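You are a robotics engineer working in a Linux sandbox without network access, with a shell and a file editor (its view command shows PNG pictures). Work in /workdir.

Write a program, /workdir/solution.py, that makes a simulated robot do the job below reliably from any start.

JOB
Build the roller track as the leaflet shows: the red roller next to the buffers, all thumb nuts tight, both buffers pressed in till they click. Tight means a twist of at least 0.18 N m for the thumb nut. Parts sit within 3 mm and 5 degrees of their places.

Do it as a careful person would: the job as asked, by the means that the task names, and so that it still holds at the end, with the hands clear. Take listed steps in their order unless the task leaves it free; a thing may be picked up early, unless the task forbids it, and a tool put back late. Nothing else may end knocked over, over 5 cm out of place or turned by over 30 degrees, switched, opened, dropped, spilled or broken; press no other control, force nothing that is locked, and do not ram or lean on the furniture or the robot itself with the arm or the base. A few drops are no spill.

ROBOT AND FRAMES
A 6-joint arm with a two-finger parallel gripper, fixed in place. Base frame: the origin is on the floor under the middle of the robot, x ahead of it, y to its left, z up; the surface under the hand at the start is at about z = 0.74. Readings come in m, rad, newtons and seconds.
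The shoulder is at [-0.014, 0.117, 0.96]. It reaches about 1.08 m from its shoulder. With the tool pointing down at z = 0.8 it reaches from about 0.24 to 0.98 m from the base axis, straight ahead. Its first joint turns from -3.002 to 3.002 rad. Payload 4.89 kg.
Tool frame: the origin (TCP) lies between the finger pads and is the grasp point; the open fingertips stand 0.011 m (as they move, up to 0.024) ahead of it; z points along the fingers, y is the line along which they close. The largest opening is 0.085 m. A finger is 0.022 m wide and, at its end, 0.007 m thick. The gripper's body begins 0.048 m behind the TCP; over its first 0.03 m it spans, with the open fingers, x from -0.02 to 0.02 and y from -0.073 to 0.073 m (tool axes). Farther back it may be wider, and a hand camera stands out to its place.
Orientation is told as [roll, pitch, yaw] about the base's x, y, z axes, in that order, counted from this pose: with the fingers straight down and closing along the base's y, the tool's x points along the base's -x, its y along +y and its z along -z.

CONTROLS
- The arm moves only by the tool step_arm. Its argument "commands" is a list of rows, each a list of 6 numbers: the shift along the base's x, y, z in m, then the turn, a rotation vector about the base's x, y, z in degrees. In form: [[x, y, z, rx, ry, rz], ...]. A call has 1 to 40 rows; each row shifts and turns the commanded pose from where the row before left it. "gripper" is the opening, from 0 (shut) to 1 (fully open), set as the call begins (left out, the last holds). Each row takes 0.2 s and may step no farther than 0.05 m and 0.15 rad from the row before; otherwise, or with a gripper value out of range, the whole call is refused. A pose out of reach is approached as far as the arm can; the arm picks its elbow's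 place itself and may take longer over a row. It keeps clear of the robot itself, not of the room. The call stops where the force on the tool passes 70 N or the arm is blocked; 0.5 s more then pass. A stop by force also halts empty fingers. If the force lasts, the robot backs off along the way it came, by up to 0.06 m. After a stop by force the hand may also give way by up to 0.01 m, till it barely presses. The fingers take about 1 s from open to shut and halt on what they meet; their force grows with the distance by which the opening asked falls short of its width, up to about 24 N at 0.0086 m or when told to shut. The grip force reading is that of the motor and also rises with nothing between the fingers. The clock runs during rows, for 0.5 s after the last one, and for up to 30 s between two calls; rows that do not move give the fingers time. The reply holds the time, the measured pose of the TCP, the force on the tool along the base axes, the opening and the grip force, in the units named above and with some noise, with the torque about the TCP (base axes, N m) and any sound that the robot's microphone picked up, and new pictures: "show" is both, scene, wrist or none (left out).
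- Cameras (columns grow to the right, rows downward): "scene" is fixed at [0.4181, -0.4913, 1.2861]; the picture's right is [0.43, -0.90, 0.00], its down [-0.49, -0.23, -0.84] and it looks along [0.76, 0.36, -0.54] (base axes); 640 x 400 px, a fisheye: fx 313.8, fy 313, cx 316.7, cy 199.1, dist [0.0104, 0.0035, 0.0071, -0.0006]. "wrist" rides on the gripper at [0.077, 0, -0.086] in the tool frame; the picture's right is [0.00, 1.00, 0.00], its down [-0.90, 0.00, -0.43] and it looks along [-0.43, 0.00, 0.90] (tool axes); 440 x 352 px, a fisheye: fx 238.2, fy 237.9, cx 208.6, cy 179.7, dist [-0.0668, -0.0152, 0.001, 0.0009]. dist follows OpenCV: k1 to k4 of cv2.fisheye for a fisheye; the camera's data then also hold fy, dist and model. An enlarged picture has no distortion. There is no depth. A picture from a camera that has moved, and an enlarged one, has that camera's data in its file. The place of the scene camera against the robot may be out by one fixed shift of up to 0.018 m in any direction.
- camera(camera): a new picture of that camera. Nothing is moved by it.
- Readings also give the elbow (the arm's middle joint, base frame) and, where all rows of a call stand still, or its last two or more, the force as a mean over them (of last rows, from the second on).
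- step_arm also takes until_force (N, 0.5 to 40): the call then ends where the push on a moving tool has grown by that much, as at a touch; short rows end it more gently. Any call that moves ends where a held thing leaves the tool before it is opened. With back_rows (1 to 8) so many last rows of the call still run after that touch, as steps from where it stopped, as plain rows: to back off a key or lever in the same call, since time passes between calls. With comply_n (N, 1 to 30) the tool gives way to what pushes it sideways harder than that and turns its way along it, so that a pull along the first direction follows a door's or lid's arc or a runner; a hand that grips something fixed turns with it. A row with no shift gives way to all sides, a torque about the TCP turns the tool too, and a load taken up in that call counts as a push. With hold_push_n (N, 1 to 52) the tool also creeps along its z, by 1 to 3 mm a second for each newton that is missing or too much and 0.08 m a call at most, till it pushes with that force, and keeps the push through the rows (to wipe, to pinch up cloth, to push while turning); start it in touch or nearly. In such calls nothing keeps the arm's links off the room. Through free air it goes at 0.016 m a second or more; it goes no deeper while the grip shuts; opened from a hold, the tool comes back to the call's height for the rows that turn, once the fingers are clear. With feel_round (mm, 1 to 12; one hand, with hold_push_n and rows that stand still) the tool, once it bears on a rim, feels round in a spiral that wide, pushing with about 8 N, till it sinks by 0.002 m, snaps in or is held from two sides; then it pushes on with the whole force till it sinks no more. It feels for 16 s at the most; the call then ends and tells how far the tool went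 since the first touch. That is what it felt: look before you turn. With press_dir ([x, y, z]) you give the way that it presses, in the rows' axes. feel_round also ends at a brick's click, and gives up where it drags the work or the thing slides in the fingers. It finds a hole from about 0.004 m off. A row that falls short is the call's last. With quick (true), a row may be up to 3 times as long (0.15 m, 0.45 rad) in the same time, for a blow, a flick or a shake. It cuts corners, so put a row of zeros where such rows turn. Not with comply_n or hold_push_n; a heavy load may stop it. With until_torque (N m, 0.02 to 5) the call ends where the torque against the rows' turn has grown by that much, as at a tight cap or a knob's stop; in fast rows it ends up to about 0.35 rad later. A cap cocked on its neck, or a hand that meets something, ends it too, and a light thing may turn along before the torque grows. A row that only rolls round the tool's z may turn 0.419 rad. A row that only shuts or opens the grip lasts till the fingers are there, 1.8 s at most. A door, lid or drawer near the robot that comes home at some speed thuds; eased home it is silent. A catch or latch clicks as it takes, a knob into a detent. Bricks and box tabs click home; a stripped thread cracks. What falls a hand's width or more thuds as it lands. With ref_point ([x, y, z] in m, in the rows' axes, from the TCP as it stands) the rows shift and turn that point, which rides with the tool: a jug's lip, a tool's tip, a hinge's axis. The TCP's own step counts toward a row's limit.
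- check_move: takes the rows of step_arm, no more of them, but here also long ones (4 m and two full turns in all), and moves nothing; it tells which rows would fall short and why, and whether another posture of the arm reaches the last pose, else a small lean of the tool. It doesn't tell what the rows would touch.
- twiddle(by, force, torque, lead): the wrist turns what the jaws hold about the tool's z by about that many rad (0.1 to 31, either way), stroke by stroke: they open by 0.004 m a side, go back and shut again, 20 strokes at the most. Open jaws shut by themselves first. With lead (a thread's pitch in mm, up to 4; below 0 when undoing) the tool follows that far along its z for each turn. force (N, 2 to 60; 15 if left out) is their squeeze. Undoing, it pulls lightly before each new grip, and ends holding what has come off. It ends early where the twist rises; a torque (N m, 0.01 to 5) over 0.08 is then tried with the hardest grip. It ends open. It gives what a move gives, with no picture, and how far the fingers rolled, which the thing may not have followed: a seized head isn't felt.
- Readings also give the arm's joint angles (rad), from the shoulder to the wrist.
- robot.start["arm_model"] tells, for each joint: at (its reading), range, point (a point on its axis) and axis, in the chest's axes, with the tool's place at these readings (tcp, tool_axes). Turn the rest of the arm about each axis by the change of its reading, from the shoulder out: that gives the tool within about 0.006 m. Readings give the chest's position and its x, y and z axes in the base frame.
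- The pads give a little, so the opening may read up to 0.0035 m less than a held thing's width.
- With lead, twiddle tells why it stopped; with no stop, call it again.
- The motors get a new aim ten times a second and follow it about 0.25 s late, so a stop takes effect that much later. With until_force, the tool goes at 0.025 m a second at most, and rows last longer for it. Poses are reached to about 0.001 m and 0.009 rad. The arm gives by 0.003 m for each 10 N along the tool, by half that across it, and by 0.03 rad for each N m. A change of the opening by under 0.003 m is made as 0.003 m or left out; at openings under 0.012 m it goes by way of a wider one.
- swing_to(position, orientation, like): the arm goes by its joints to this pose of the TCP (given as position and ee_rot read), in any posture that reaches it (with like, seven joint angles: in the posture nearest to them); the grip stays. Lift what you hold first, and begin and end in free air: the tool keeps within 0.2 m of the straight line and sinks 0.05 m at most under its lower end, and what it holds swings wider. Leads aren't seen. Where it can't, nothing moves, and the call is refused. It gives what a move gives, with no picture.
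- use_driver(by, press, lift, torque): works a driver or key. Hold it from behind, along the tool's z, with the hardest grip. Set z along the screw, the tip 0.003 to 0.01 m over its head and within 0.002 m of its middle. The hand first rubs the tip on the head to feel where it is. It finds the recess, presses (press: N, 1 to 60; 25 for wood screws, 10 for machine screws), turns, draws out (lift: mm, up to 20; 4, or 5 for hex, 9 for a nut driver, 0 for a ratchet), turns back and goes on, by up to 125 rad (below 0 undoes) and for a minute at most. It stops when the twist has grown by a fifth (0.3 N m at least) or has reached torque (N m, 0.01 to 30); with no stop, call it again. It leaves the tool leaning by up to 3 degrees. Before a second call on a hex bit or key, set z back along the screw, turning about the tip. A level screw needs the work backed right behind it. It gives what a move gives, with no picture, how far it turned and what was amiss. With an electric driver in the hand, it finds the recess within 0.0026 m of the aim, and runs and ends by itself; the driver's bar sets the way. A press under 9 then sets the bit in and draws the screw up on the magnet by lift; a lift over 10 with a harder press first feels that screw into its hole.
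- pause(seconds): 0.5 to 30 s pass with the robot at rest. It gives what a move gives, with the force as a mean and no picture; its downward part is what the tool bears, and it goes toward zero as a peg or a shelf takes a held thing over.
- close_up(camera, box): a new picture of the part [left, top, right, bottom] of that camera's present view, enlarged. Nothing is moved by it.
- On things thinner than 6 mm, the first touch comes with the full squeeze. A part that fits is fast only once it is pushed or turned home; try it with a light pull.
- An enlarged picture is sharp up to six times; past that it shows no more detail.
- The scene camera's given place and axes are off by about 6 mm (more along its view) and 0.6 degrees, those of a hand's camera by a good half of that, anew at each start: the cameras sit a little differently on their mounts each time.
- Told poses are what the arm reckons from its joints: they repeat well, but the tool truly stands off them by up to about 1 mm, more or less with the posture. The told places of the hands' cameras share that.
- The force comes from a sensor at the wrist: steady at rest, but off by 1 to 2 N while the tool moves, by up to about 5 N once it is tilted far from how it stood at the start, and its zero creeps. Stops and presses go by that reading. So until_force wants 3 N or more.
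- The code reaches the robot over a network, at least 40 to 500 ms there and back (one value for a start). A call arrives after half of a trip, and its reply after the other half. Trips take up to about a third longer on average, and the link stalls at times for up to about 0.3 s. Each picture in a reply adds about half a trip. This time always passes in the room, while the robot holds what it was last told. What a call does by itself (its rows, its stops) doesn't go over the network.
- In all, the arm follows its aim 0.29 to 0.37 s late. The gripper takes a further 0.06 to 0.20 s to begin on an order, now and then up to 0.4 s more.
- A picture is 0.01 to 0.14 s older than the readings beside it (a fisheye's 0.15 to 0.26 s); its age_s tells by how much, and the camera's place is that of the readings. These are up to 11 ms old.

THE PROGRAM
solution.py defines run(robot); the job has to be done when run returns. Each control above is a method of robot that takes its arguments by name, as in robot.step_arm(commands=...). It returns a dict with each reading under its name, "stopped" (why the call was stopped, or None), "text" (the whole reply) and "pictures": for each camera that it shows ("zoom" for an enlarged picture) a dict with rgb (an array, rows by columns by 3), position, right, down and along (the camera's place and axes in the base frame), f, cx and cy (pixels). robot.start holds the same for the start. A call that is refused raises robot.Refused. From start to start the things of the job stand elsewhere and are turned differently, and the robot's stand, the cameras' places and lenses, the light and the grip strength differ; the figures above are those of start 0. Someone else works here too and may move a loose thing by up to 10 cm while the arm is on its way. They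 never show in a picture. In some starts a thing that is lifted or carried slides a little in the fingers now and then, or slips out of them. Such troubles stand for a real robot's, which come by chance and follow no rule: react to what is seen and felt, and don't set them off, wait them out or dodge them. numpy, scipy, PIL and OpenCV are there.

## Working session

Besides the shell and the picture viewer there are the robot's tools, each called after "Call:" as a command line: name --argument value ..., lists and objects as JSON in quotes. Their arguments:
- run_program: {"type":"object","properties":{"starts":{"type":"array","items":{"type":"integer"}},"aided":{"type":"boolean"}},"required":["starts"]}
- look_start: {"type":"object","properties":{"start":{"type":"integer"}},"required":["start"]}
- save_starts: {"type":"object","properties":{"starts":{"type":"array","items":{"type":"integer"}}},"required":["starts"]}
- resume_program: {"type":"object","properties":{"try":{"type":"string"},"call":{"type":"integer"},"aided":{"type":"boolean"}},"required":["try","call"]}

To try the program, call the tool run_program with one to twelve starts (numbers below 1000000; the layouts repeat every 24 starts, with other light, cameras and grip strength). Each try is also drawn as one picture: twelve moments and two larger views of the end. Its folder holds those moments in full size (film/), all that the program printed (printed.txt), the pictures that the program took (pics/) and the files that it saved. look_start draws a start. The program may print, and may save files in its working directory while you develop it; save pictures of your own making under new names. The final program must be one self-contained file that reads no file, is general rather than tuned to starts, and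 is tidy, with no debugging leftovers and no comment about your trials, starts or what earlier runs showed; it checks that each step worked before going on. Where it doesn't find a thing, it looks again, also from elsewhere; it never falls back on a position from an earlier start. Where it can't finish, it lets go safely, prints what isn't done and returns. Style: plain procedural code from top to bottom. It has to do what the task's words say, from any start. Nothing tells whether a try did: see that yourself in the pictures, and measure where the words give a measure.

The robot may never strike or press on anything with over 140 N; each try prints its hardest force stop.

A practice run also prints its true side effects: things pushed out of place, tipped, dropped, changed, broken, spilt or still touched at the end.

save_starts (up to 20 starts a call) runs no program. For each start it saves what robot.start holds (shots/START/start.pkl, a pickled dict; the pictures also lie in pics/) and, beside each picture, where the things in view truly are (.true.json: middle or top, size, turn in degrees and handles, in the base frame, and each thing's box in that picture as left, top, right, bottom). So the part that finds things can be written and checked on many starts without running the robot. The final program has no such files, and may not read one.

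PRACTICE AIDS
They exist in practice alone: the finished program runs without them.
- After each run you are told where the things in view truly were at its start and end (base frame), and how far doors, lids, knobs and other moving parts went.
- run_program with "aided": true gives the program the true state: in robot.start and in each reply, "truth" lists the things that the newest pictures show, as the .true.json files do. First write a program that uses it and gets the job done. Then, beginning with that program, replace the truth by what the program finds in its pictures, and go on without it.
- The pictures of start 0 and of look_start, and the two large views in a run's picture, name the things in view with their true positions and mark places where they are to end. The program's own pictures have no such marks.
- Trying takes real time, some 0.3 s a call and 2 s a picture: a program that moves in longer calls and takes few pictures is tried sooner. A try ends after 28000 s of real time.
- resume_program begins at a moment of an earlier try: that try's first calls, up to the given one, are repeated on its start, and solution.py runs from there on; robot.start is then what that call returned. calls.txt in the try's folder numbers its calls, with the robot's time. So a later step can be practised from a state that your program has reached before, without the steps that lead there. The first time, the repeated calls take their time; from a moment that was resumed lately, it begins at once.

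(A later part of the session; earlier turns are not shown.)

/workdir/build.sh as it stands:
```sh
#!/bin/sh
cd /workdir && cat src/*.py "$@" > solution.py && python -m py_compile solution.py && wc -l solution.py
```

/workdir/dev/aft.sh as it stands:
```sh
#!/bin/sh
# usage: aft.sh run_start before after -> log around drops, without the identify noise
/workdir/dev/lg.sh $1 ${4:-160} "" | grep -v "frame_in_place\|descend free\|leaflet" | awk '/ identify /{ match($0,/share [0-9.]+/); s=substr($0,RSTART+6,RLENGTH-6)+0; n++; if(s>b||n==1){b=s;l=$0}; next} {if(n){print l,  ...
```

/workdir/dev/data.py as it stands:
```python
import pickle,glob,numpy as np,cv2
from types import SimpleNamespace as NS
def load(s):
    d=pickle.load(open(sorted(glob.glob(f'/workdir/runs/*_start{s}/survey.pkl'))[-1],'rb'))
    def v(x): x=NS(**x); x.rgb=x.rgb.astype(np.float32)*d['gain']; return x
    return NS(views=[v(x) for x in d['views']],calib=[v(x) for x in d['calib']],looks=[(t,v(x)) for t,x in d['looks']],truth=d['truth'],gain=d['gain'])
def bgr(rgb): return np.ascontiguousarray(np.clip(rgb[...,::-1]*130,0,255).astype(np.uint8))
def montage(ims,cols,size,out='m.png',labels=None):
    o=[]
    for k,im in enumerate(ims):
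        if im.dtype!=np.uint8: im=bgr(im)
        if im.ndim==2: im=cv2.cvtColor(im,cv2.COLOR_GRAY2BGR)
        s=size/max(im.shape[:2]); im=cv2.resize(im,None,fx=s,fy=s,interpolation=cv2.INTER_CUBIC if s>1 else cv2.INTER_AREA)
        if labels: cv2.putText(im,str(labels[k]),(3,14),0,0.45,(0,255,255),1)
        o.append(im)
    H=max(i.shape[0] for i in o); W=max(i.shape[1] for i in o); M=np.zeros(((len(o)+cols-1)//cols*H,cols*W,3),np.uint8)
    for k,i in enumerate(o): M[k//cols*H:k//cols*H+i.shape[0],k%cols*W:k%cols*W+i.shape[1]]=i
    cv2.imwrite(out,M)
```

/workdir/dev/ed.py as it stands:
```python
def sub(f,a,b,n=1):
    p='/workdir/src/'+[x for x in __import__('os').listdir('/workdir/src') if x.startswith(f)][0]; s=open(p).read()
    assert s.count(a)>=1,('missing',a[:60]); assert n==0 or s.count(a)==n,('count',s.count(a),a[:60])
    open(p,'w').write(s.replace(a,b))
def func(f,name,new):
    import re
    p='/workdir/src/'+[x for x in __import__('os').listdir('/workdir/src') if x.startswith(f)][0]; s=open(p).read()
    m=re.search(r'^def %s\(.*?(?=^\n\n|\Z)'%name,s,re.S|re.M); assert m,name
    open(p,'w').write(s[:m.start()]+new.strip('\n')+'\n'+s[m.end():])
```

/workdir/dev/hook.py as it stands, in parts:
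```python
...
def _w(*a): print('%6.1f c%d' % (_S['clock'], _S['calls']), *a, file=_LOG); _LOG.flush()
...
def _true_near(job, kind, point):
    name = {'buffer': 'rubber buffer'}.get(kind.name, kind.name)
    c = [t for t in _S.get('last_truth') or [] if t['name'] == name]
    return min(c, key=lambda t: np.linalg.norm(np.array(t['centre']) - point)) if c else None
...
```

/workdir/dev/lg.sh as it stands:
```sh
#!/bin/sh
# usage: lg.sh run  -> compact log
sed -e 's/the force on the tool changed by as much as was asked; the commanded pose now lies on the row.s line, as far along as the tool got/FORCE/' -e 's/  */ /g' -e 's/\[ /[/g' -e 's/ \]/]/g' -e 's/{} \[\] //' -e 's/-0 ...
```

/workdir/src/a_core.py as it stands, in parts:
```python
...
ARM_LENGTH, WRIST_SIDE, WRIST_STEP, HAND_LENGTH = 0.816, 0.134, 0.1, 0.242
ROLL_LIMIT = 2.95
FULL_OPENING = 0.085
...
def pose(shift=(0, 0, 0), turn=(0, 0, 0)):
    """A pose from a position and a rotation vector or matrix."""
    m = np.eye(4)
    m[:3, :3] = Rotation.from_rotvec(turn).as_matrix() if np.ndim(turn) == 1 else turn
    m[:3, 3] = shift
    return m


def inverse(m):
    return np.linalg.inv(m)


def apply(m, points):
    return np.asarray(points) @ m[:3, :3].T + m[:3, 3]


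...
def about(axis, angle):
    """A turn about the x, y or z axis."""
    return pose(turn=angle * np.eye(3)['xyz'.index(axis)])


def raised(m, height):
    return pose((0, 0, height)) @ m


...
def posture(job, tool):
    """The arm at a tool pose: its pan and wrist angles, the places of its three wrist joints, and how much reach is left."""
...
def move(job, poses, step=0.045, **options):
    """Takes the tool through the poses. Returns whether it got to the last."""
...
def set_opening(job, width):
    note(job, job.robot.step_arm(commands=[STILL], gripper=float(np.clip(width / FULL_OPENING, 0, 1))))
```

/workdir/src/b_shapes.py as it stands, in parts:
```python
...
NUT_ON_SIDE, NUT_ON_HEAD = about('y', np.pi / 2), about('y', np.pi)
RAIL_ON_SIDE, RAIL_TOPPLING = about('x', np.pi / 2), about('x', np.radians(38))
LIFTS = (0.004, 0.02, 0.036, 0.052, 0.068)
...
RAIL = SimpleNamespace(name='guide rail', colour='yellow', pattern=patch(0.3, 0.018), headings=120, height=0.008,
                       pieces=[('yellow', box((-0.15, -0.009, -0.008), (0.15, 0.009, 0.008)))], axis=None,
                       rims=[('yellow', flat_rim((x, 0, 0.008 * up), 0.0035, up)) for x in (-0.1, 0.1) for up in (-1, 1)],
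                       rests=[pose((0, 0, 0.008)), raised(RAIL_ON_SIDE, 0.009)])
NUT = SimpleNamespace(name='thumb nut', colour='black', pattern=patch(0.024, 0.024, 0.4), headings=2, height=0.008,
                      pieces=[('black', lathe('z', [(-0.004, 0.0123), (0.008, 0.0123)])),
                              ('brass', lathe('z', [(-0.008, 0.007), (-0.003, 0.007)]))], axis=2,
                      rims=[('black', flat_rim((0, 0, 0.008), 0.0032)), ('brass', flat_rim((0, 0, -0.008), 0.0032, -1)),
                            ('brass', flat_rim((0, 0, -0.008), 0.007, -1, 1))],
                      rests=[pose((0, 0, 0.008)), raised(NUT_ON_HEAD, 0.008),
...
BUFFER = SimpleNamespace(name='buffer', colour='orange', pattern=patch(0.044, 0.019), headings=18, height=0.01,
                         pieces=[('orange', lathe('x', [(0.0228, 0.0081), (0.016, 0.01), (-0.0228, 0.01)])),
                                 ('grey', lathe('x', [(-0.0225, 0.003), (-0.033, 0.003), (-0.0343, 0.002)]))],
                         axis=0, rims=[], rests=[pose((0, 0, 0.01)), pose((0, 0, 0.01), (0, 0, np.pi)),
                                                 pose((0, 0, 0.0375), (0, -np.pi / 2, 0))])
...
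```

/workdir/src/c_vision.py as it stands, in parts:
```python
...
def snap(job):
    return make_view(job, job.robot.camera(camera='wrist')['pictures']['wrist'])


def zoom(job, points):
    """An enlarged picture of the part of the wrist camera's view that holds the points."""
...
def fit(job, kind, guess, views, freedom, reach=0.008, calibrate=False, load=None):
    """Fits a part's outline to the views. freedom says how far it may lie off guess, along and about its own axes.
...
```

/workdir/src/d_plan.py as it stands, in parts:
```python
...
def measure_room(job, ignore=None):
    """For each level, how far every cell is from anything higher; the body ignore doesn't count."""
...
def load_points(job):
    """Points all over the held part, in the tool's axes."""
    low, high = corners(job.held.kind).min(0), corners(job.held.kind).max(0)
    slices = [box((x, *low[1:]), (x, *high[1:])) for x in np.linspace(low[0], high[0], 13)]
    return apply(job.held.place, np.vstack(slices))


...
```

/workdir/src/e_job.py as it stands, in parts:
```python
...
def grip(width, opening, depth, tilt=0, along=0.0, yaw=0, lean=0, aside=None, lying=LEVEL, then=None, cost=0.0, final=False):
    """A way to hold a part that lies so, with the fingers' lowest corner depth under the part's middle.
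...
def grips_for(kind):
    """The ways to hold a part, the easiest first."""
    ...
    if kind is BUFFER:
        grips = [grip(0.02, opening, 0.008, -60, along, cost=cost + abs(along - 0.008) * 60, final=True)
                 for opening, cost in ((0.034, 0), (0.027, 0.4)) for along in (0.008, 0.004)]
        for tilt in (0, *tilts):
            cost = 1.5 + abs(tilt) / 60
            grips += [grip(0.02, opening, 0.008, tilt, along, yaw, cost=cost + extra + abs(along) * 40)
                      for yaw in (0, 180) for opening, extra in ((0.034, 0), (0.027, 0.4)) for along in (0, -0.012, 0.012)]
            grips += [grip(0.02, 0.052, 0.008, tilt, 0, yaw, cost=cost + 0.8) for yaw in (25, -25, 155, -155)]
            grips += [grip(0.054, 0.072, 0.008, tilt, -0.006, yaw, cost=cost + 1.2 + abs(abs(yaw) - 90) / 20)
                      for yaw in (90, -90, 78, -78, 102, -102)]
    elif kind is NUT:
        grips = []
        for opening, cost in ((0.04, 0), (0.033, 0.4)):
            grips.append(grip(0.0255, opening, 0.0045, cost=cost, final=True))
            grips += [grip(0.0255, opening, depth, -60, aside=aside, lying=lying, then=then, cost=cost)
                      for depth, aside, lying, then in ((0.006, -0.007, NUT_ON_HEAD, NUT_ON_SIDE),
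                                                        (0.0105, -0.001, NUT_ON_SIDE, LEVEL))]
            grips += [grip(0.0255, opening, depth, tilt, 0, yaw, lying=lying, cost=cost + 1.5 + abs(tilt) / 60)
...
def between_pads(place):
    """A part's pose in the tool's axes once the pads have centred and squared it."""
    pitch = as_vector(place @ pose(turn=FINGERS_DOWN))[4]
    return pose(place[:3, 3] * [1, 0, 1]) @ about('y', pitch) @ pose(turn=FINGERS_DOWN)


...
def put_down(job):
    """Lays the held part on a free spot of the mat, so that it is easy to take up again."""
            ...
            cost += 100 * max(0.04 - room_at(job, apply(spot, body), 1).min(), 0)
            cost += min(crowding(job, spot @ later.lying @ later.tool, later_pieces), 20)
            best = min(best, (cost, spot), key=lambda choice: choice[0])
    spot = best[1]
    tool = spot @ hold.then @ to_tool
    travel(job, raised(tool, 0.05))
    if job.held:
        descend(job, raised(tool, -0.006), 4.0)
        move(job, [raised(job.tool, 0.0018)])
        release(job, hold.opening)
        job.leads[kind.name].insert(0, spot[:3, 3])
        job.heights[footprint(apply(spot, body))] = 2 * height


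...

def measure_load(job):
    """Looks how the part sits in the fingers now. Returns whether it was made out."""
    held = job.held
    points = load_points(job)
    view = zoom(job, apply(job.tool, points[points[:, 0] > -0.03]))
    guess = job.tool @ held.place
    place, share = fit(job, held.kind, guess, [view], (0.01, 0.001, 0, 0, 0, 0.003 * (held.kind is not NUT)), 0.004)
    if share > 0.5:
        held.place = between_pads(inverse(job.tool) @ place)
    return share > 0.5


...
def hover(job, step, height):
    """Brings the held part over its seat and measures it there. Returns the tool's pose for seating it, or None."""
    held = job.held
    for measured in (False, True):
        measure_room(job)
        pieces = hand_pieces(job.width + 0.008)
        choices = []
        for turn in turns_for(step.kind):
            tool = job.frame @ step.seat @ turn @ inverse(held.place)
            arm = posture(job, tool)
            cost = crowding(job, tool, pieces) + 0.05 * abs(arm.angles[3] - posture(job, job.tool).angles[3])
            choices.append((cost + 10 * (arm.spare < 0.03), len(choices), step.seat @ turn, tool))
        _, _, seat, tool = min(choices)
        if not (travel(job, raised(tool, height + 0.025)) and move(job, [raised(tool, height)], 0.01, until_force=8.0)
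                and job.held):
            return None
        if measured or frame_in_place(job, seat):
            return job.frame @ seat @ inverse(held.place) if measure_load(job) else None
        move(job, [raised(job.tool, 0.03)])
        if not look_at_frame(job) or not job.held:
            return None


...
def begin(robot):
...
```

```bash
cd /workdir && dev/aft.sh 027_start54 0 400 130 "STEP thumb nut" | awk '/STEP thumb nut/{n++} n>=4' | head -60
```

```text
1881.4 c581 STEP thumb nut True
1881.4 c581 search buffer 11 0.87@0.912,-0.492 0.85@0.825,-0.592 0.35@0.880,1.013 0.30@0.843,0.538
1887.2 c583 search buffer 1 0.93@0.825,-0.595 0.90@0.912,-0.492
1892.1 c587 fit 666 identify buffer share 0.82 moved [-0.47 0.5 0 0 0 4.69] at [824.53 -594.5 750.] (3)
1892.1 c587 grasp cost 2.55 crowd 0.00 open 52 final False tilt 15 r 0.968 spare 0.017 [-2.86 1.33 18.27 -3.27 -14.76 -24.86]
1900.0 c590 fit 669 pick buffer share 0.80 moved [0.41 0.12 0 0 0. -0.22] at [824.93 -594.34 750.]
1909.6 c594 shut 0.018
1912.0 c595 pick buffer True 0.018
1925.8 c599 reply stopped in row 3: FORCE [0.7222, -0.3678, 0.768] [-0.1, -0.6, 1.0] 0.018
1925.8 c599 descend TOUCH off [0.39 -0.39 5.73] [0.02 -0.3 0.07]
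1931.5 c602 put_down None
1934.7 c604 search buffer 1 0.91@0.733,-0.380
1939.9 c608 fit 671 identify buffer share 0.89 moved [-2.15 1.23 0 0. 0 4.77] at [734.82 -379.15 750.] (3)
1939.9 c608 grasp cost 0.00 crowd 0.81 open 34 final True tilt 60 r 0.774 spare 0.127 [21.64 0 13.65 0 60. 0.]
1954.0 c612 fit 673 pick buffer share 0.94 moved [-0.15 -0.34 0 0. 0 0.3] at [734.63 -378.82 750.]
1963.4 c616 shut 0.018
1965.8 c617 pick buffer True 0.018
1975.5 c621 fit 675 measure_load buffer share 0.45 moved [0.2 -0.2 0 0 0 -0.] at [678.56 -131.06 811.77]
1975.5 c621 lower_home False
1990.0 c625 reply stopped in row 3: FORCE [0.7064, 0.004, 0.7636] [0.0, -0.4, 0.8] 0.018
1990.0 c625 descend TOUCH off [-0.3 -0.02 6.] [0.11 0.23 -0.2]
1995.4 c628 put_down None
1999.7 c630 search buffer 1 0.93@0.690,-0.010
2004.3 c634 fit 676 identify buffer share 0.83 moved [0.82 -0.24 0 0 0 0.29] at [690.78 -9.66 750.] (3)
2004.3 c634 grasp cost 0.00 crowd 0.00 open 34 final True tilt 60 r 0.631 spare 0.068 [21.64 0 13.65 0 60. 0.]
2012.5 c637 fit 679 pick buffer share 0.90 moved [0.46 -0.57 0 0. 0 0.04] at [691.5 -9.8 750.]
2021.9 c641 shut 0.018
2024.3 c642 pick buffer True 0.018
2032.9 c646 fit 681 measure_load buffer share 0.45 moved [-0.46 -0.2 0 0 0 -0.] at [678.52 -130.2 811.88]
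2032.9 c646 lower_home False
2047.2 c650 reply stopped in row 3: FORCE [0.7363, 0.1237, 0.7642] [0.3, -0.5, 0.6] 0.018
2047.2 c650 descend TOUCH off [0.24 0.22 6.4] [0.01 -0.11 -0.14]
2051.3 c653 reply {'out of reach, approached as far as the arm can': 'row 1 (row 1: joint 3 at its end (1 is at the shoulder); sho
2051.3 c653 put_down None
2055.5 c655 search buffer 1 0.93@0.720,0.110
2059.9 c659 fit 682 identify buffer share 0.87 moved [0.59 -0.14 0 0 0. 0.49] at [720.54 110.27 750.] (3)
2059.9 c659 grasp cost 0.00 crowd 0.00 open 34 final True tilt 60 r 0.670 spare 0.006 [21.64 0 13.65 0 60. 0.]
2068.3 c662 fit 685 pick buffer share 0.90 moved [0.27 -0.34 0 0. 0 -0.28] at [720.96 110.18 750.]
2077.7 c666 shut 0.018
2080.1 c667 pick buffer True 0.018
2089.1 c671 fit 687 measure_load buffer share 0.45 moved [-0.25 0.37 0 0 0 0.] at [678.9 -130.67 811.92]
2089.1 c671 lower_home False
2103.5 c675 reply stopped in row 3: FORCE [0.6771, 0.0039, 0.7637] [0.3, -0.8, 1.0] 0.018
2103.5 c675 descend TOUCH off [0.53 -0.01 6.2] [-0.02 0 -0.05]
2108.8 c678 put_down None
2113.2 c680 search buffer 1 0.94@0.660,-0.010
2117.9 c684 fit 688 identify buffer share 0.80 moved [0.72 0.05 0 0 0 -0.63] at [660.52 -9.5 750.] (3)
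2117.9 c684 grasp cost 0.00 crowd 0.00 open 34 final True tilt 60 r 0.601 spare 0.096 [21.64 0 13.65 0 60. 0.]
2126.4 c687 fit 691 pick buffer share 0.90 moved [0.22 -0.74 0 0 0 0.11] at [661.16 -9.93 750.]
2135.8 c691 shut 0.018
2138.3 c692 pick buffer True 0.018
2146.8 c696 fit 693 measure_load buffer share 0.44 moved [-0.22 -0.09 0 0 0 0.01] at [679.06 -131.23 810.93]
2146.8 c696 lower_home False
2158.9 c699 reply stopped in row 5: FORCE [0.7365, 0.0937, 0.7664] [0.0, -0.7, 1.0] 0.018
2158.9 c699 descend TOUCH off [0.34 0.14 8.7] [0.02 0.11 0.09]
2164.3 c702 put_down None
2168.4 c704 search buffer 1 0.94@0.720,0.080
2172.9 c708 fit 694 identify buffer share 0.85 moved [-0.48 -0.1 0 0. 0 0.15] at [719.7 79.61 750.] (3)
2172.9 c708 grasp cost 0.00 crowd 0.00 open 34 final True tilt 60 r 0.665 spare 0.016 [21.64 0 13.65 0 60. 0.]
2181.6 c711 fit 697 pick buffer share 0.90 moved [-0.05 -0.37 0 0. 0 -0.15] at [719.9 79.29 750.]
```

```bash
cd /workdir && cat dev/show.py; for d in runs/027_*; do echo $d $(grep "measure_load buffer" $d/log.txt | sed -e 's/.*fit \([0-9]*\) .*share \([0-9.]*\).*/\1:\2/' | head -4); done; python dev/show.py 3 027_start45:162 027_start54:675 027_start46:$(grep "measure_load buffer" runs/027_start46/log.txt | head -1 | sed -e 's/.*fit \([0-9]*\) .*/\1/')
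```

```text
exec(open('/workdir/dev/lib.py').read())
ims=[]
for a in sys.argv[2:]:
    if ':' in a: R=loadrun(a.split(':')[0]); a=a.split(':')[1]
    F=getfit(R,int(a))
    for im in drawfit(F):
        cv2.putText(im,'%s %s %.2f'%(a,F.who,F.share),(4,14),0,0.5,(255,255,255),1); ims.append(im)
sheet(ims,cols=int(sys.argv[1]))
runs/027_start44 127:0.78
runs/027_start45 132:0.29 138:0.32 144:0.48 150:0.30
runs/027_start46 126:0.77 137:0.78
runs/027_start47
runs/027_start48 149:0.77 160:0.76
runs/027_start49 139:0.77 150:0.71
runs/027_start50 208:0.77 219:0.77
runs/027_start51 132:0.45 138:0.44 144:0.52 159:0.75
runs/027_start52 130:0.76 141:0.77
runs/027_start53 142:0.77 153:0.76
runs/027_start54 675:0.45 681:0.45 687:0.45 693:0.44
runs/027_start59 119:0.78 130:0.74
```

View /tmp/o.png

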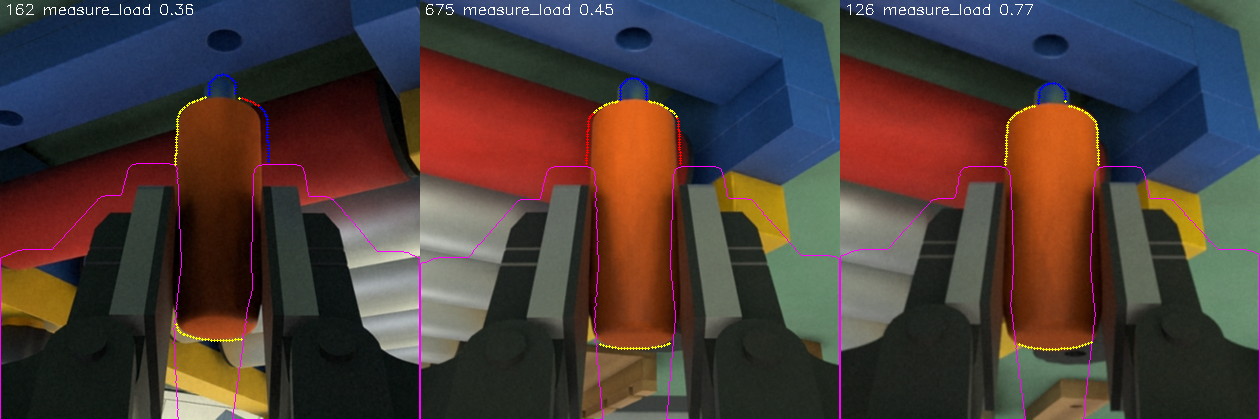

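```bash
cd /workdir && cat > /tmp/c.py <<'EOF'
exec(open('/workdir/dev/lib.py').read())
import pickle
st=pickle.load(open('/workdir/shots/20/start.pkl','rb')) if os.path.exists('/workdir/shots/20/start.pkl') else None
if st: print(st['chest position'],st['arm_model']['point'][0],st['arm_model']['range'])
job=NS(shoulder=np.array([0,0,0.96]),table=0.74)
print('az  '+' '.join('%5d'%t for t in (28,38,42,-38,-45,-51,-57,-63)))
for az in range(-75,76,5):
    row=[]
    for t in (28,38,42,-38,-45,-51,-57,-63):
        g=grip(0.02,0.034,0.008,t); best=0
        for r in np.arange(0.9,1.12,0.002):
            tool=pose((r,0,0.75))@about('z',np.radians(az+(180 if t<0 else 0)))@g.tool
            if posture(job,tool).spare>0: best=r
        row.append(best)
    print('%3d '%az+' '.join('%5.3f'%b for b in row))
EOF
python /tmp/c.py; ls shots; grep -h "grasp cost" runs/02[37]_*/log.txt | awk '{for(i=1;i<=NF;i++) if($i=="r") print $(i+1)}' | sort -n | tail -22 | tr '\n' ' '
```

```text
[-0.0, 0.0002, 0.9599] [0.06, 0.0, 0.0] [[-2.96706, 2.96706], [-1.65806, 1.95477], [0.0, 0.0], [0.03491, 2.86234], [-1.15192, 4.76475], [-2.96706, 2.96706], [-3.05433, 3.05433]]
az     28    38    42   -38   -45   -51   -57   -63
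-75 0.948 0.950 0.952 0.950 0.952 0.950 0.948 0.944
-70 0.958 0.964 0.964 0.964 0.964 0.964 0.962 0.956
-65 0.966 0.974 0.976 0.974 0.978 0.978 0.974 0.968
-60 0.976 0.986 0.988 0.986 0.990 0.990 0.986 0.980
-55 0.984 0.996 1.000 0.996 1.000 1.002 0.998 0.990
-50 0.992 1.006 1.010 1.006 1.012 1.012 1.010 1.002
-45 0.998 1.014 1.020 1.014 1.022 1.024 1.022 1.014
-40 1.006 1.024 1.028 1.024 1.030 1.034 1.032 1.026
-35 1.012 1.030 1.036 1.030 1.040 1.044 1.042 1.038
-30 1.016 1.038 1.044 1.038 1.048 1.052 1.052 1.048
-25 1.022 1.044 1.050 1.044 1.054 1.060 1.060 0.000
-20 1.026 1.048 1.056 1.048 0.000 0.000 0.000 0.000
-15 1.028 1.054 1.060 0.000 0.000 0.000 0.000 0.000
-10 1.030 1.056 1.064 0.000 0.000 0.000 0.000 0.000
 -5 1.032 1.058 1.066 0.000 0.000 0.000 0.000 0.000
  0 1.032 1.060 1.068 0.000 0.000 0.000 0.000 0.000
  5 1.032 1.060 1.068 1.060 1.012 0.916 0.000 0.000
 10 1.032 1.058 1.066 1.058 1.070 1.078 1.082 0.986
 15 1.030 1.056 1.064 1.056 1.068 1.076 1.078 1.076
 20 1.028 1.052 1.060 1.052 1.064 1.072 1.074 1.072
 25 1.024 1.048 1.056 1.048 1.060 1.066 1.068 1.066
 30 1.020 1.044 1.050 1.044 1.054 1.060 1.062 1.058
 35 1.014 1.038 1.044 1.038 1.048 1.054 1.054 1.052
 40 1.008 1.030 1.036 1.030 1.040 1.046 1.046 1.042
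 45 1.002 1.022 1.028 1.022 1.032 1.036 1.038 1.034
 50 0.994 1.012 1.018 1.012 1.022 1.026 1.028 1.026
 55 0.986 1.002 1.008 1.002 1.010 1.016 1.018 1.016
 60 0.978 0.992 0.996 0.992 0.998 1.004 1.006 1.006
 65 0.968 0.980 0.984 0.980 0.986 0.988 0.990 0.992
 70 0.958 0.966 0.970 0.966 0.970 0.972 0.974 0.974
 75 0.948 0.952 0.954 0.952 0.954 0.954 0.954 0.952
0
1
10
11
12
13
14
15
16
17
18
19
2
20
21
22
23
3
4
5
6
7
8
9
0.957 0.958 0.968 0.974 0.975 0.977 0.979 0.981 0.990 1.000 1.002 1.002 1.005 1.018 1.024 1.025 1.033 1.039 1.039 1.055 1.058 1.066 
```

```bash
cd /workdir && python - <<'EOF'
import pickle,numpy as np
for s in range(24):
    st=pickle.load(open('shots/%d/start.pkl'%s,'rb')); m=st['arm_model']
    print(s,np.round(np.add(st['chest position'],m['point'][0]),3),np.round(m['range'],2)[[0,3,4,5,6]].tolist())
EOF
for s in 48 49 50 54; do echo == $s; dev/aft.sh 027_start$s 0 9 140; done
```

```text
0 [0.06 0.   0.96] [[-2.97, 2.97], [0.03, 2.86], [-1.15, 4.76], [-2.97, 2.97], [-3.05, 3.05]]
1 [0.06 0.   0.96] [[-2.97, 2.97], [0.03, 2.86], [-1.15, 4.76], [-2.97, 2.97], [-3.05, 3.05]]
2 [0.06 0.   0.96] [[-2.97, 2.97], [0.03, 2.86], [-1.15, 4.76], [-2.97, 2.97], [-3.05, 3.05]]
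3 [ 0.06 -0.    0.96] [[-2.97, 2.97], [0.03, 2.86], [-1.15, 4.76], [-2.97, 2.97], [-3.05, 3.05]]
4 [0.06 0.   0.96] [[-2.97, 2.97], [0.03, 2.86], [-1.15, 4.76], [-2.97, 2.97], [-3.05, 3.05]]
5 [0.06 0.   0.96] [[-2.97, 2.97], [0.03, 2.86], [-1.15, 4.76], [-2.97, 2.97], [-3.05, 3.05]]
6 [0.06 0.   0.96] [[-2.97, 2.97], [0.03, 2.86], [-1.15, 4.76], [-2.97, 2.97], [-3.05, 3.05]]
7 [0.06 0.   0.96] [[-2.97, 2.97], [0.03, 2.86], [-1.15, 4.76], [-2.97, 2.97], [-3.05, 3.05]]
8 [0.06 0.   0.96] [[-2.97, 2.97], [0.03, 2.86], [-1.15, 4.76], [-2.97, 2.97], [-3.05, 3.05]]
9 [0.06 0.   0.96] [[-2.97, 2.97], [0.03, 2.86], [-1.15, 4.76], [-2.97, 2.97], [-3.05, 3.05]]
10 [0.06 0.   0.96] [[-2.97, 2.97], [0.03, 2.86], [-1.15, 4.76], [-2.97, 2.97], [-3.05, 3.05]]
11 [0.06 0.   0.96] [[-2.97, 2.97], [0.03, 2.86], [-1.15, 4.76], [-2.97, 2.97], [-3.05, 3.05]]
12 [0.06 0.   0.96] [[-2.97, 2.97], [0.03, 2.86], [-1.15, 4.76], [-2.97, 2.97], [-3.05, 3.05]]
13 [ 0.06 -0.    0.96] [[-2.97, 2.97], [0.03, 2.86], [-1.15, 4.76], [-2.97, 2.97], [-3.05, 3.05]]
14 [ 0.06 -0.    0.96] [[-2.97, 2.97], [0.03, 2.86], [-1.15, 4.76], [-2.97, 2.97], [-3.05, 3.05]]
15 [0.06 0.   0.96] [[-2.97, 2.97], [0.03, 2.86], [-1.15, 4.76], [-2.97, 2.97], [-3.05, 3.05]]
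16 [0.06 0.   0.96] [[-2.97, 2.97], [0.03, 2.86], [-1.15, 4.76], [-2.97, 2.97], [-3.05, 3.05]]
17 [0.06 0.   0.96] [[-2.97, 2.97], [0.03, 2.86], [-1.15, 4.76], [-2.97, 2.97], [-3.05, 3.05]]
18 [0.06 0.   0.96] [[-2.97, 2.97], [0.03, 2.86], [-1.15, 4.76], [-2.97, 2.97], [-3.05, 3.05]]
19 [ 0.06 -0.    0.96] [[-2.97, 2.97], [0.03, 2.86], [-1.15, 4.76], [-2.97, 2.97], [-3.05, 3.05]]
20 [0.06 0.   0.96] [[-2.97, 2.97], [0.03, 2.86], [-1.15, 4.76], [-2.97, 2.97], [-3.05, 3.05]]
21 [0.06 0.   0.96] [[-2.97, 2.97], [0.03, 2.86], [-1.15, 4.76], [-2.97, 2.97], [-3.05, 3.05]]
22 [0.06 0.   0.96] [[-2.97, 2.97], [0.03, 2.86], [-1.15, 4.76], [-2.97, 2.97], [-3.05, 3.05]]
23 [ 0.06 -0.    0.96] [[-2.97, 2.97], [0.03, 2.86], [-1.15, 4.76], [-2.97, 2.97], [-3.05, 3.05]]
== 48
1620.9 c468 reply stopped in row 14: the held thing left the tool; the commanded pose is now the measured one {'heard': 'thud'} [] [0.7545, 
1620.9 c468 TRAVEL SHORT [3.46 -36.41 77.48]
1620.9 c468 put_down None
1623.0 c470 search buffer 1 0.94@0.787,-0.270
1627.1 c474 fit 145 identify buffer share 0.91 moved [-0.04 1.39 0 0 0 -2.31] at [788.59 -270.86 750.] (3)
1627.1 c474 grasp cost 0.00 crowd 0.00 open 34 final True tilt 60 r 0.777 spare 0.201 [21.64 0 13.65 0 60. 0.]
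1635.0 c477 fit 147 pick buffer share 0.97 moved [1.11 0.63 0 0 0 0.62] at [788.31 -272.11 750.]
1644.2 c481 shut 0.0184
1646.6 c482 pick buffer True 0.0184
1655.3 c486 fit 149 measure_load buffer share 0.77 moved [-0.51 0.78 0 0 0 0.01] at [607.95 16.35 811.26]
== 49
 706.4 c344 reply stopped in row 8: the held thing left the tool; the commanded pose is now the measured one [0.6598, 0.0199, 0.817] [-0.4, 
 706.4 c344 pick guide rail False 0.0
 708.6 c346 search guide rail 1 0.97@0.675,-0.012
 713.1 c350 fit 57 identify guide rail share 0.85 moved [-1.82 -0.13 0 0. 0 -0.16] at [673.35 -13.27 748.] (2)
 713.1 c350 grasp cost 1.00 crowd 0.00 open 32 final True tilt 5 r 0.613 spare 0.292 [0. 1.81 20.69 -5. 0 0.]
 719.2 c353 fit 59 pick guide rail share 0.77 moved [-0.72 -0.13 0 0. 0 -0.09] at [672.72 -13.65 748.]
 727.8 c357 shut 0.0189
 730.1 c358 pick guide rail True 0.0184
 738.2 c362 fit 61 measure_load guide rail share 0.95 moved [0.11 -0.16 0 0 0 0.] at [553.27 -125.63 831.85]
 744.5 c365 reply stopped in row 3: FORCE [0.5534, -0.1249, 0.8135] [-0.1, -0.3, 0.0] 0.0179
--
1780.9 c564 reply stopped in row 16: the held thing left the tool; the commanded pose is now the measured one {'heard': 'thud'} [] [0.4775, 
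1780.9 c564 TRAVEL SHORT [-0.27 -0.23 0.13]
1780.9 c564 put_down None
1783.1 c566 search buffer 1 0.95@0.473,-0.485
1787.3 c570 fit 134 identify buffer share 0.95 moved [1.47 0.48 0 0 0. -1.26] at [470.97 -485.22 750.] (3)
1787.3 c570 grasp cost 0.00 crowd 1.46 open 34 final True tilt 60 r 0.636 spare 0.189 [21.64 0 13.65 0 60. 0.]
1801.2 c574 fit 137 pick buffer share 0.95 moved [-0.35 0.33 0 0. 0 0.08] at [471.25 -485.61 750.]
1810.0 c578 shut 0.0184
1812.4 c579 pick buffer True 0.0184
1822.0 c583 fit 139 measure_load buffer share 0.77 moved [-0.28 0.13 0 0 0 0.01] at [749.09 -170.28 811.4]
== 50
1073.8 c395 reply stopped in row 4: the held thing left the tool; the commanded pose is now the measured one [0.8536, 0.0202, 0.8424] [0.3, 
1073.8 c395 TRAVEL SHORT [164.14 158.63 -40.1]
1073.8 c395 lower_home False
1076.0 c397 search thumb nut 1 0.42@0.833,0.103
1078.2 c399 search thumb nut 1 0.43@0.833,0.103
1082.0 c403 fit 128 identify thumb nut share 0.97 moved [-0.64 0.06 0 0 0 -0.] at [833.14 102.56 748.] (10)
1082.0 c403 grasp cost 0.00 crowd 0.00 open 40 final False tilt 60 r 0.780 spare 0.200 [-12.87 0 -15.51 0 -120. -0.]
1090.0 c406 fit 137 pick thumb nut share 0.96 moved [-0.77 0 0 0 0 -0.] at [832.94 101.82 748.]
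1098.7 c410 shut 0.0254
1101.0 c411 pick thumb nut True 0.0254
== 54
 906.5 c351 reply stopped in row 5: the held thing left the tool; the commanded pose is now the measured one [0.7565, -0.0025, 0.8467] [-0.5
 906.5 c351 TRAVEL SHORT [66.04 204.63 -36.3]
 906.5 c351 lower_home False
 908.8 c353 search thumb nut 1 0.74@0.835,0.033 0.44@0.802,0.110
 911.3 c355 search thumb nut 1 0.76@0.833,0.033 0.38@0.800,0.110
 915.8 c359 fit 88 identify thumb nut share 0.97 moved [0.28 0.74 0 0. 0 -0.] at [832.78 33.24 748.] (10)
 915.8 c359 grasp cost 0.00 crowd 0.00 open 40 final True tilt 0 r 0.774 spare 0.152 [0. 0 19.48 0 0. 0.]
 922.9 c362 fit 98 pick thumb nut share 0.97 moved [0.09 0.14 0 0. 0 -0.] at [832.9 33.35 748.]
 932.3 c366 shut 0.0248
 934.8 c367 pick thumb nut True 0.0248
```

```bash
cd /workdir && cat > /tmp/e.py <<'EOF'
exec(open('/workdir/dev/ed.py').read())
sub('a',"ROLL_LIMIT = 2.95","ROLL_LIMIT = 3.03")
sub('e',"""            grips += [grip(0.054, 0.072, 0.008, tilt, -0.006, yaw, cost=cost + 1.2 + abs(abs(yaw) - 90) / 20)
                      for yaw in (90, -90, 78, -78, 102, -102)]""","""            grips += [grip(0.054, 0.072, 0.008, tilt, -0.006, yaw + skew, cost=cost + 1.2 + abs(skew) / 4)
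                      for yaw in (90, -90) for skew in (0, 3, -3, 6, -6, 10, -10)]""")
func('e','measure_load','''
def measure_load(job):
    """Looks whether the part has slid in the fingers."""
    held = job.held
    points = load_points(job)
    view = zoom(job, apply(job.tool, points[points[:, 0] > -0.03]))
    guess = job.tool @ held.place
    place, share = fit(job, held.kind, guess, [view], (0.01, 0.001, 0, 0, 0, 0.003 * (held.kind is not NUT)), 0.004)
    if share > (0.3 if held.kind is BUFFER else 0.5):
        held.place = between_pads(inverse(job.tool) @ place)
''')
sub('e',"""            return job.frame @ seat @ inverse(held.place) if measure_load(job) else None
""","""            measure_load(job)
            return job.frame @ seat @ inverse(held.place)
""")
EOF
python /tmp/e.py
cat > dev/exp5.py <<'EOF'

import zlib
def _restore(job, src, n):
    st = pickle.loads(zlib.decompress(open('/workdir/runs/%s/state%d.pkl' % (src, n), 'rb').read()))
    for step, d in zip(job.steps, st.pop('done')): step.done = d
    vars(job).update(st); job.heights = np.round(job.heights.astype(float), 4)
    job.views = [SimpleNamespace(**{**v, 'rgb': v['rgb'].astype(np.float32)}) for v in pickle.load(open('/workdir/runs/%s/views1.pkl' % src, 'rb'))]
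    job.lens = snap(job); measure_room(job); job.misses = []
def _tell(job, what):
    snap(job)
    t = _true_near(job, RAIL, job.tool[:3, 3])
    _w('TELL', what, t and (t['centre'], t['tilt'], t['yaw']), job.width)
def _exp(robot):
    job = begin(robot); _restore(job, '027_start47', 6)
    job.leads = {'guide rail': []}
    hold = next(h for h in grips_for(RAIL) if h.then is RAIL_TOPPLING)
    job.held = SimpleNamespace(kind=RAIL, place=inverse(hold.tool), width=job.width, hold=hold)
    _tell(job, 'held')
    global release, descend
    d0 = descend
    def descend(job, goal, *a):
        _tell(job, 'above'); r = d0(job, goal, *a); _tell(job, 'touch'); return r
    def release(job, opening):
        _tell(job, 'raised'); job.held = None
        set_opening(job, opening); _tell(job, 'open')
        back = job.tool @ pose((0, 0, -0.015))
        move(job, [back], 0.016); _tell(job, 'back')
        move(job, [raised(back, 0.04)], 0.016); _tell(job, 'up')
    put_down(job)
_run = _exp
EOF
./build.sh dev/hook.py dev/exp5.py; sed -n 277,281p runs/027_start47/calls.txt | cut -c1-120
```

```text
1314 solution.py
277 612.8 s step_arm
278 614.2 s step_arm
279 616.7 s step_arm
280 626.5 s step_arm
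281 629.0 s step_arm
```

Call:
resume_program --try "027_start47" --call 279 --aided true

```text
start 47: the program ran to its end; ended at 640 s after 17 calls; force stops 0; side effects: none; picture: runs/028_start47/film.png
truly, at the start (base frame, m): track frame middle [0.593, -0.289, 0.775], turned -95.0 degrees; steel roller middle [0.64, 0.243, 0.766], turned -80.0 degrees; steel roller middle [0.681, 0.06, 0.758], turned 168.0 degrees; steel roller middle [0.621, -0.517, 0.766], turned -92.0 degrees; steel roller middle [0.619, -0.577, 0.766], turned -92.0 degrees; steel roller middle [0.626, -0.711, 0.755], turned -112.0 degrees; red roller middle [0.65, 0.183, 0.766], turned -80.0 degrees; guide rail middle [0.749, -0.232, 0.748], turned -99.0 degrees; guide rail middle [0.833, -0.258, 0.748], turned -93.0 degrees; thumb nut middle [0.818, 0.054, 0.748], turned -39.0 degrees; thumb nut middle [0.813, 0.194, 0.748], turned -58.0 degrees; thumb nut middle [0.907, 0.249, 0.748], turned 87.0 degrees; thumb nut middle [0.787, 0.246, 0.748], turned -162.0 degrees; rubber buffer middle [0.858, -0.505, 0.75], turned -26.0 degrees; rubber buffer middle [0.878, -0.623, 0.75], turned 117.0 degrees; roller cradle middle [0.65, 0.183, 0.755], turned -80.0 degrees
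truly, at the end (base frame, m): track frame middle [0.593, -0.289, 0.775], turned -95.0 degrees; steel roller middle [0.599, -0.214, 0.776], turned 85.0 degrees; steel roller middle [0.604, -0.165, 0.776], turned 85.0 degrees; steel roller middle [0.595, -0.265, 0.776], turned 86.0 degrees; steel roller middle [0.591, -0.315, 0.776], turned 85.0 degrees; steel roller middle [0.587, -0.364, 0.776], turned 85.0 degrees; red roller middle [0.584, -0.414, 0.776], turned -95.0 degrees; guide rail middle [0.691, -0.048, 0.749], turned 0.0 degrees; guide rail middle [0.833, -0.258, 0.748], turned -93.0 degrees; thumb nut middle [0.818, 0.054, 0.748], turned -39.0 degrees; thumb nut middle [0.813, 0.194, 0.748], turned -58.0 degrees; thumb nut middle [0.907, 0.249, 0.748], turned 87.0 degrees; thumb nut middle [0.787, 0.246, 0.748], turned -162.0 degrees; rubber buffer middle [0.858, -0.505, 0.75], turned -26.0 degrees; rubber buffer middle [0.878, -0.623, 0.75], turned 117.0 degrees; roller cradle middle [0.65, 0.184, 0.755], turned -80.0 degrees
```

```bash
cd /workdir && dev/lg.sh 028_start47 170 ""; ls runs/028_start47/pics | tail -20; python - <<'EOF'
import cv2,glob,numpy as np
fs=sorted(glob.glob('/workdir/runs/028_start47/pics/*wrist.png'))[-7:]
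ims=[cv2.resize(cv2.imread(f)[150:352,110:310],None,fx=2,fy=2,interpolation=cv2.INTER_CUBIC) for f in fs[1:]]
cv2.imwrite('/tmp/o.png',np.vstack([np.hstack(ims[:3]),np.hstack(ims[3:6])]))
EOF
```

```text
 616.7 c3 TELL held ([0.74, -0.231, 0.8], 90, -99.0) 0.016
 624.8 c5 TELL above ([0.691, -0.039, 0.801], 38, 0.0) 0.016
 631.8 c8 reply stopped in row 4: FORCE [0.69, -0.0184, 0.7683] [4.1, 0.2, 1.8] 0.016
 631.8 c8 descend TOUCH off [0. 0.04 5.61] [0.08 0.19 0.22]
 631.8 c9 TELL touch ([0.691, -0.039, 0.752], 38, 0.0) 0.016
 633.8 c11 TELL raised ([0.691, -0.039, 0.754], 38, 0.0) 0.016
 635.3 c13 TELL open ([0.691, -0.048, 0.749], 90, 0.0) 0.0221
 637.2 c15 TELL back ([0.691, -0.048, 0.749], 90, 0.0) 0.0221
 639.6 c17 TELL up ([0.691, -0.048, 0.749], 90, 0.0) 0.0221
 639.6 c17 put_down None
320_wrist.json
320_wrist.png
321_wrist.json
321_wrist.png
322_wrist.json
322_wrist.png
325_wrist.json
325_wrist.png
329_wrist.json
329_wrist.png
331_wrist.json
331_wrist.png
333_wrist.json
333_wrist.png
335_wrist.json
335_wrist.png
337_wrist.json
337_wrist.png
```

View /tmp/o.png

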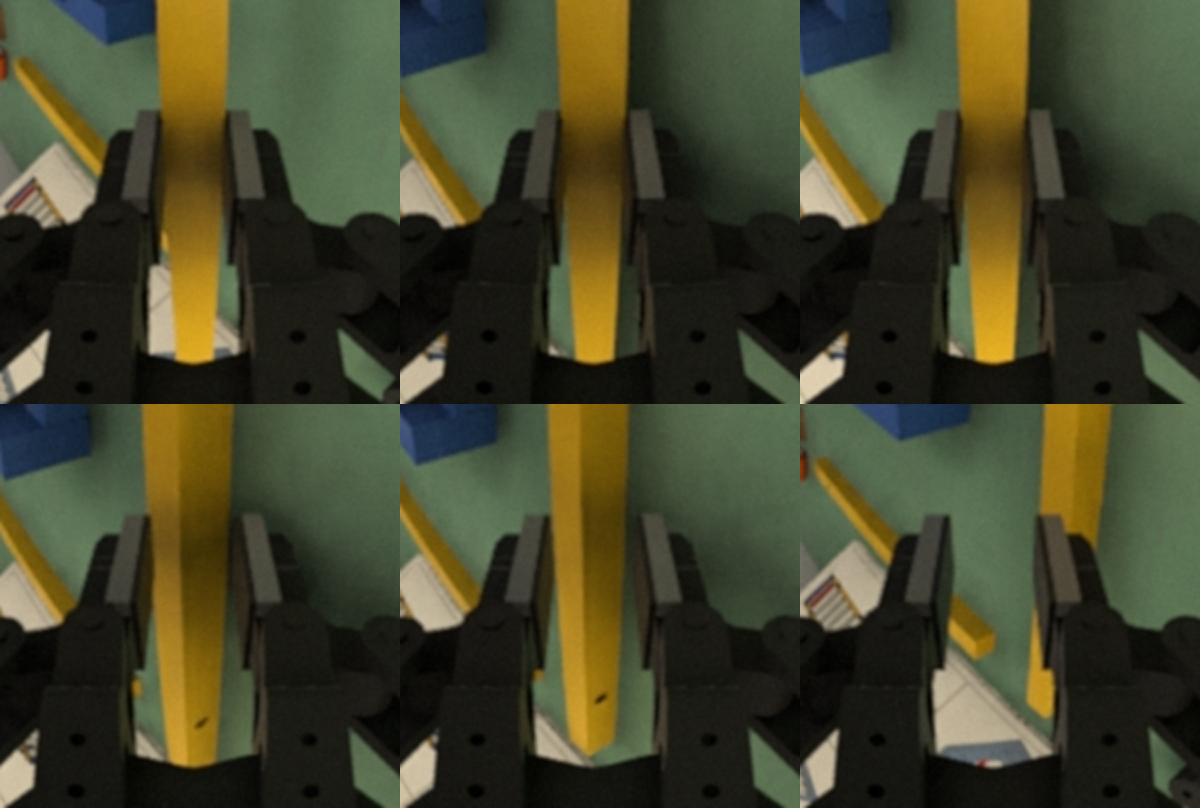

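```bash
cd /workdir && cat > /tmp/e.py <<'EOF'
exec(open('/workdir/dev/ed.py').read())
sub('e',"        move(job, [raised(job.tool, 0.0018)])\n","")
sub('b',"np.radians(38)","np.radians(35)")
EOF
python /tmp/e.py; ./build.sh dev/hook.py dev/exp5.py
```

```text
1313 solution.py
```

Call:
resume_program --try "027_start47" --call 279 --aided true

```text
start 47: the program ran to its end; ended at 638 s after 16 calls; force stops 0; side effects: none; picture: runs/029_start47/film.png
truly, at the start (base frame, m): track frame middle [0.593, -0.289, 0.775], turned -95.0 degrees; steel roller middle [0.64, 0.243, 0.766], turned -80.0 degrees; steel roller middle [0.681, 0.06, 0.758], turned 168.0 degrees; steel roller middle [0.621, -0.517, 0.766], turned -92.0 degrees; steel roller middle [0.619, -0.577, 0.766], turned -92.0 degrees; steel roller middle [0.626, -0.711, 0.755], turned -112.0 degrees; red roller middle [0.65, 0.183, 0.766], turned -80.0 degrees; guide rail middle [0.749, -0.232, 0.748], turned -99.0 degrees; guide rail middle [0.833, -0.258, 0.748], turned -93.0 degrees; thumb nut middle [0.818, 0.054, 0.748], turned -39.0 degrees; thumb nut middle [0.813, 0.194, 0.748], turned -58.0 degrees; thumb nut middle [0.907, 0.249, 0.748], turned 87.0 degrees; thumb nut middle [0.787, 0.246, 0.748], turned -162.0 degrees; rubber buffer middle [0.858, -0.505, 0.75], turned -26.0 degrees; rubber buffer middle [0.878, -0.623, 0.75], turned 117.0 degrees; roller cradle middle [0.65, 0.183, 0.755], turned -80.0 degrees
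truly, at the end (base frame, m): track frame middle [0.593, -0.289, 0.775], turned -95.0 degrees; steel roller middle [0.599, -0.214, 0.776], turned 85.0 degrees; steel roller middle [0.604, -0.165, 0.776], turned 85.0 degrees; steel roller middle [0.595, -0.265, 0.776], turned 86.0 degrees; steel roller middle [0.591, -0.315, 0.776], turned 85.0 degrees; steel roller middle [0.587, -0.364, 0.776], turned 85.0 degrees; red roller middle [0.584, -0.414, 0.776], turned -95.0 degrees; guide rail middle [0.691, -0.031, 0.748], turned 0.0 degrees; guide rail middle [0.833, -0.258, 0.748], turned -93.0 degrees; thumb nut middle [0.818, 0.054, 0.748], turned -39.0 degrees; thumb nut middle [0.813, 0.194, 0.748], turned -58.0 degrees; thumb nut middle [0.907, 0.249, 0.748], turned 87.0 degrees; thumb nut middle [0.787, 0.246, 0.748], turned -162.0 degrees; rubber buffer middle [0.858, -0.505, 0.75], turned -26.0 degrees; rubber buffer middle [0.878, -0.623, 0.75], turned 117.0 degrees; roller cradle middle [0.65, 0.184, 0.755], turned -80.0 degrees
```

```bash
cd /workdir && dev/lg.sh 029_start47 170 ""
```

```text
 616.7 c3 TELL held ([0.74, -0.231, 0.8], 90, -99.0) 0.016
 624.7 c5 TELL above ([0.69, -0.039, 0.802], 35, 0.0) 0.016
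 631.7 c8 reply stopped in row 4: FORCE [0.6908, -0.0172, 0.7671] [5.2, 0.2, 1.8] 0.016
 631.7 c8 descend TOUCH off [0.8 0.39 5.69] [0. 0.17 0.26]
 631.7 c9 TELL touch ([0.692, -0.039, 0.752], 35, 0.0) 0.016
 631.7 c10 TELL raised ([0.692, -0.039, 0.752], 35, 0.0) 0.016
 633.5 c12 TELL open ([0.692, -0.038, 0.752], 34, 0.0) 0.0221
 635.5 c14 TELL back ([0.691, -0.031, 0.748], 0, 0.0) 0.0221
 637.8 c16 TELL up ([0.691, -0.031, 0.748], 0, 0.0) 0.0221
 637.8 c16 put_down None
```

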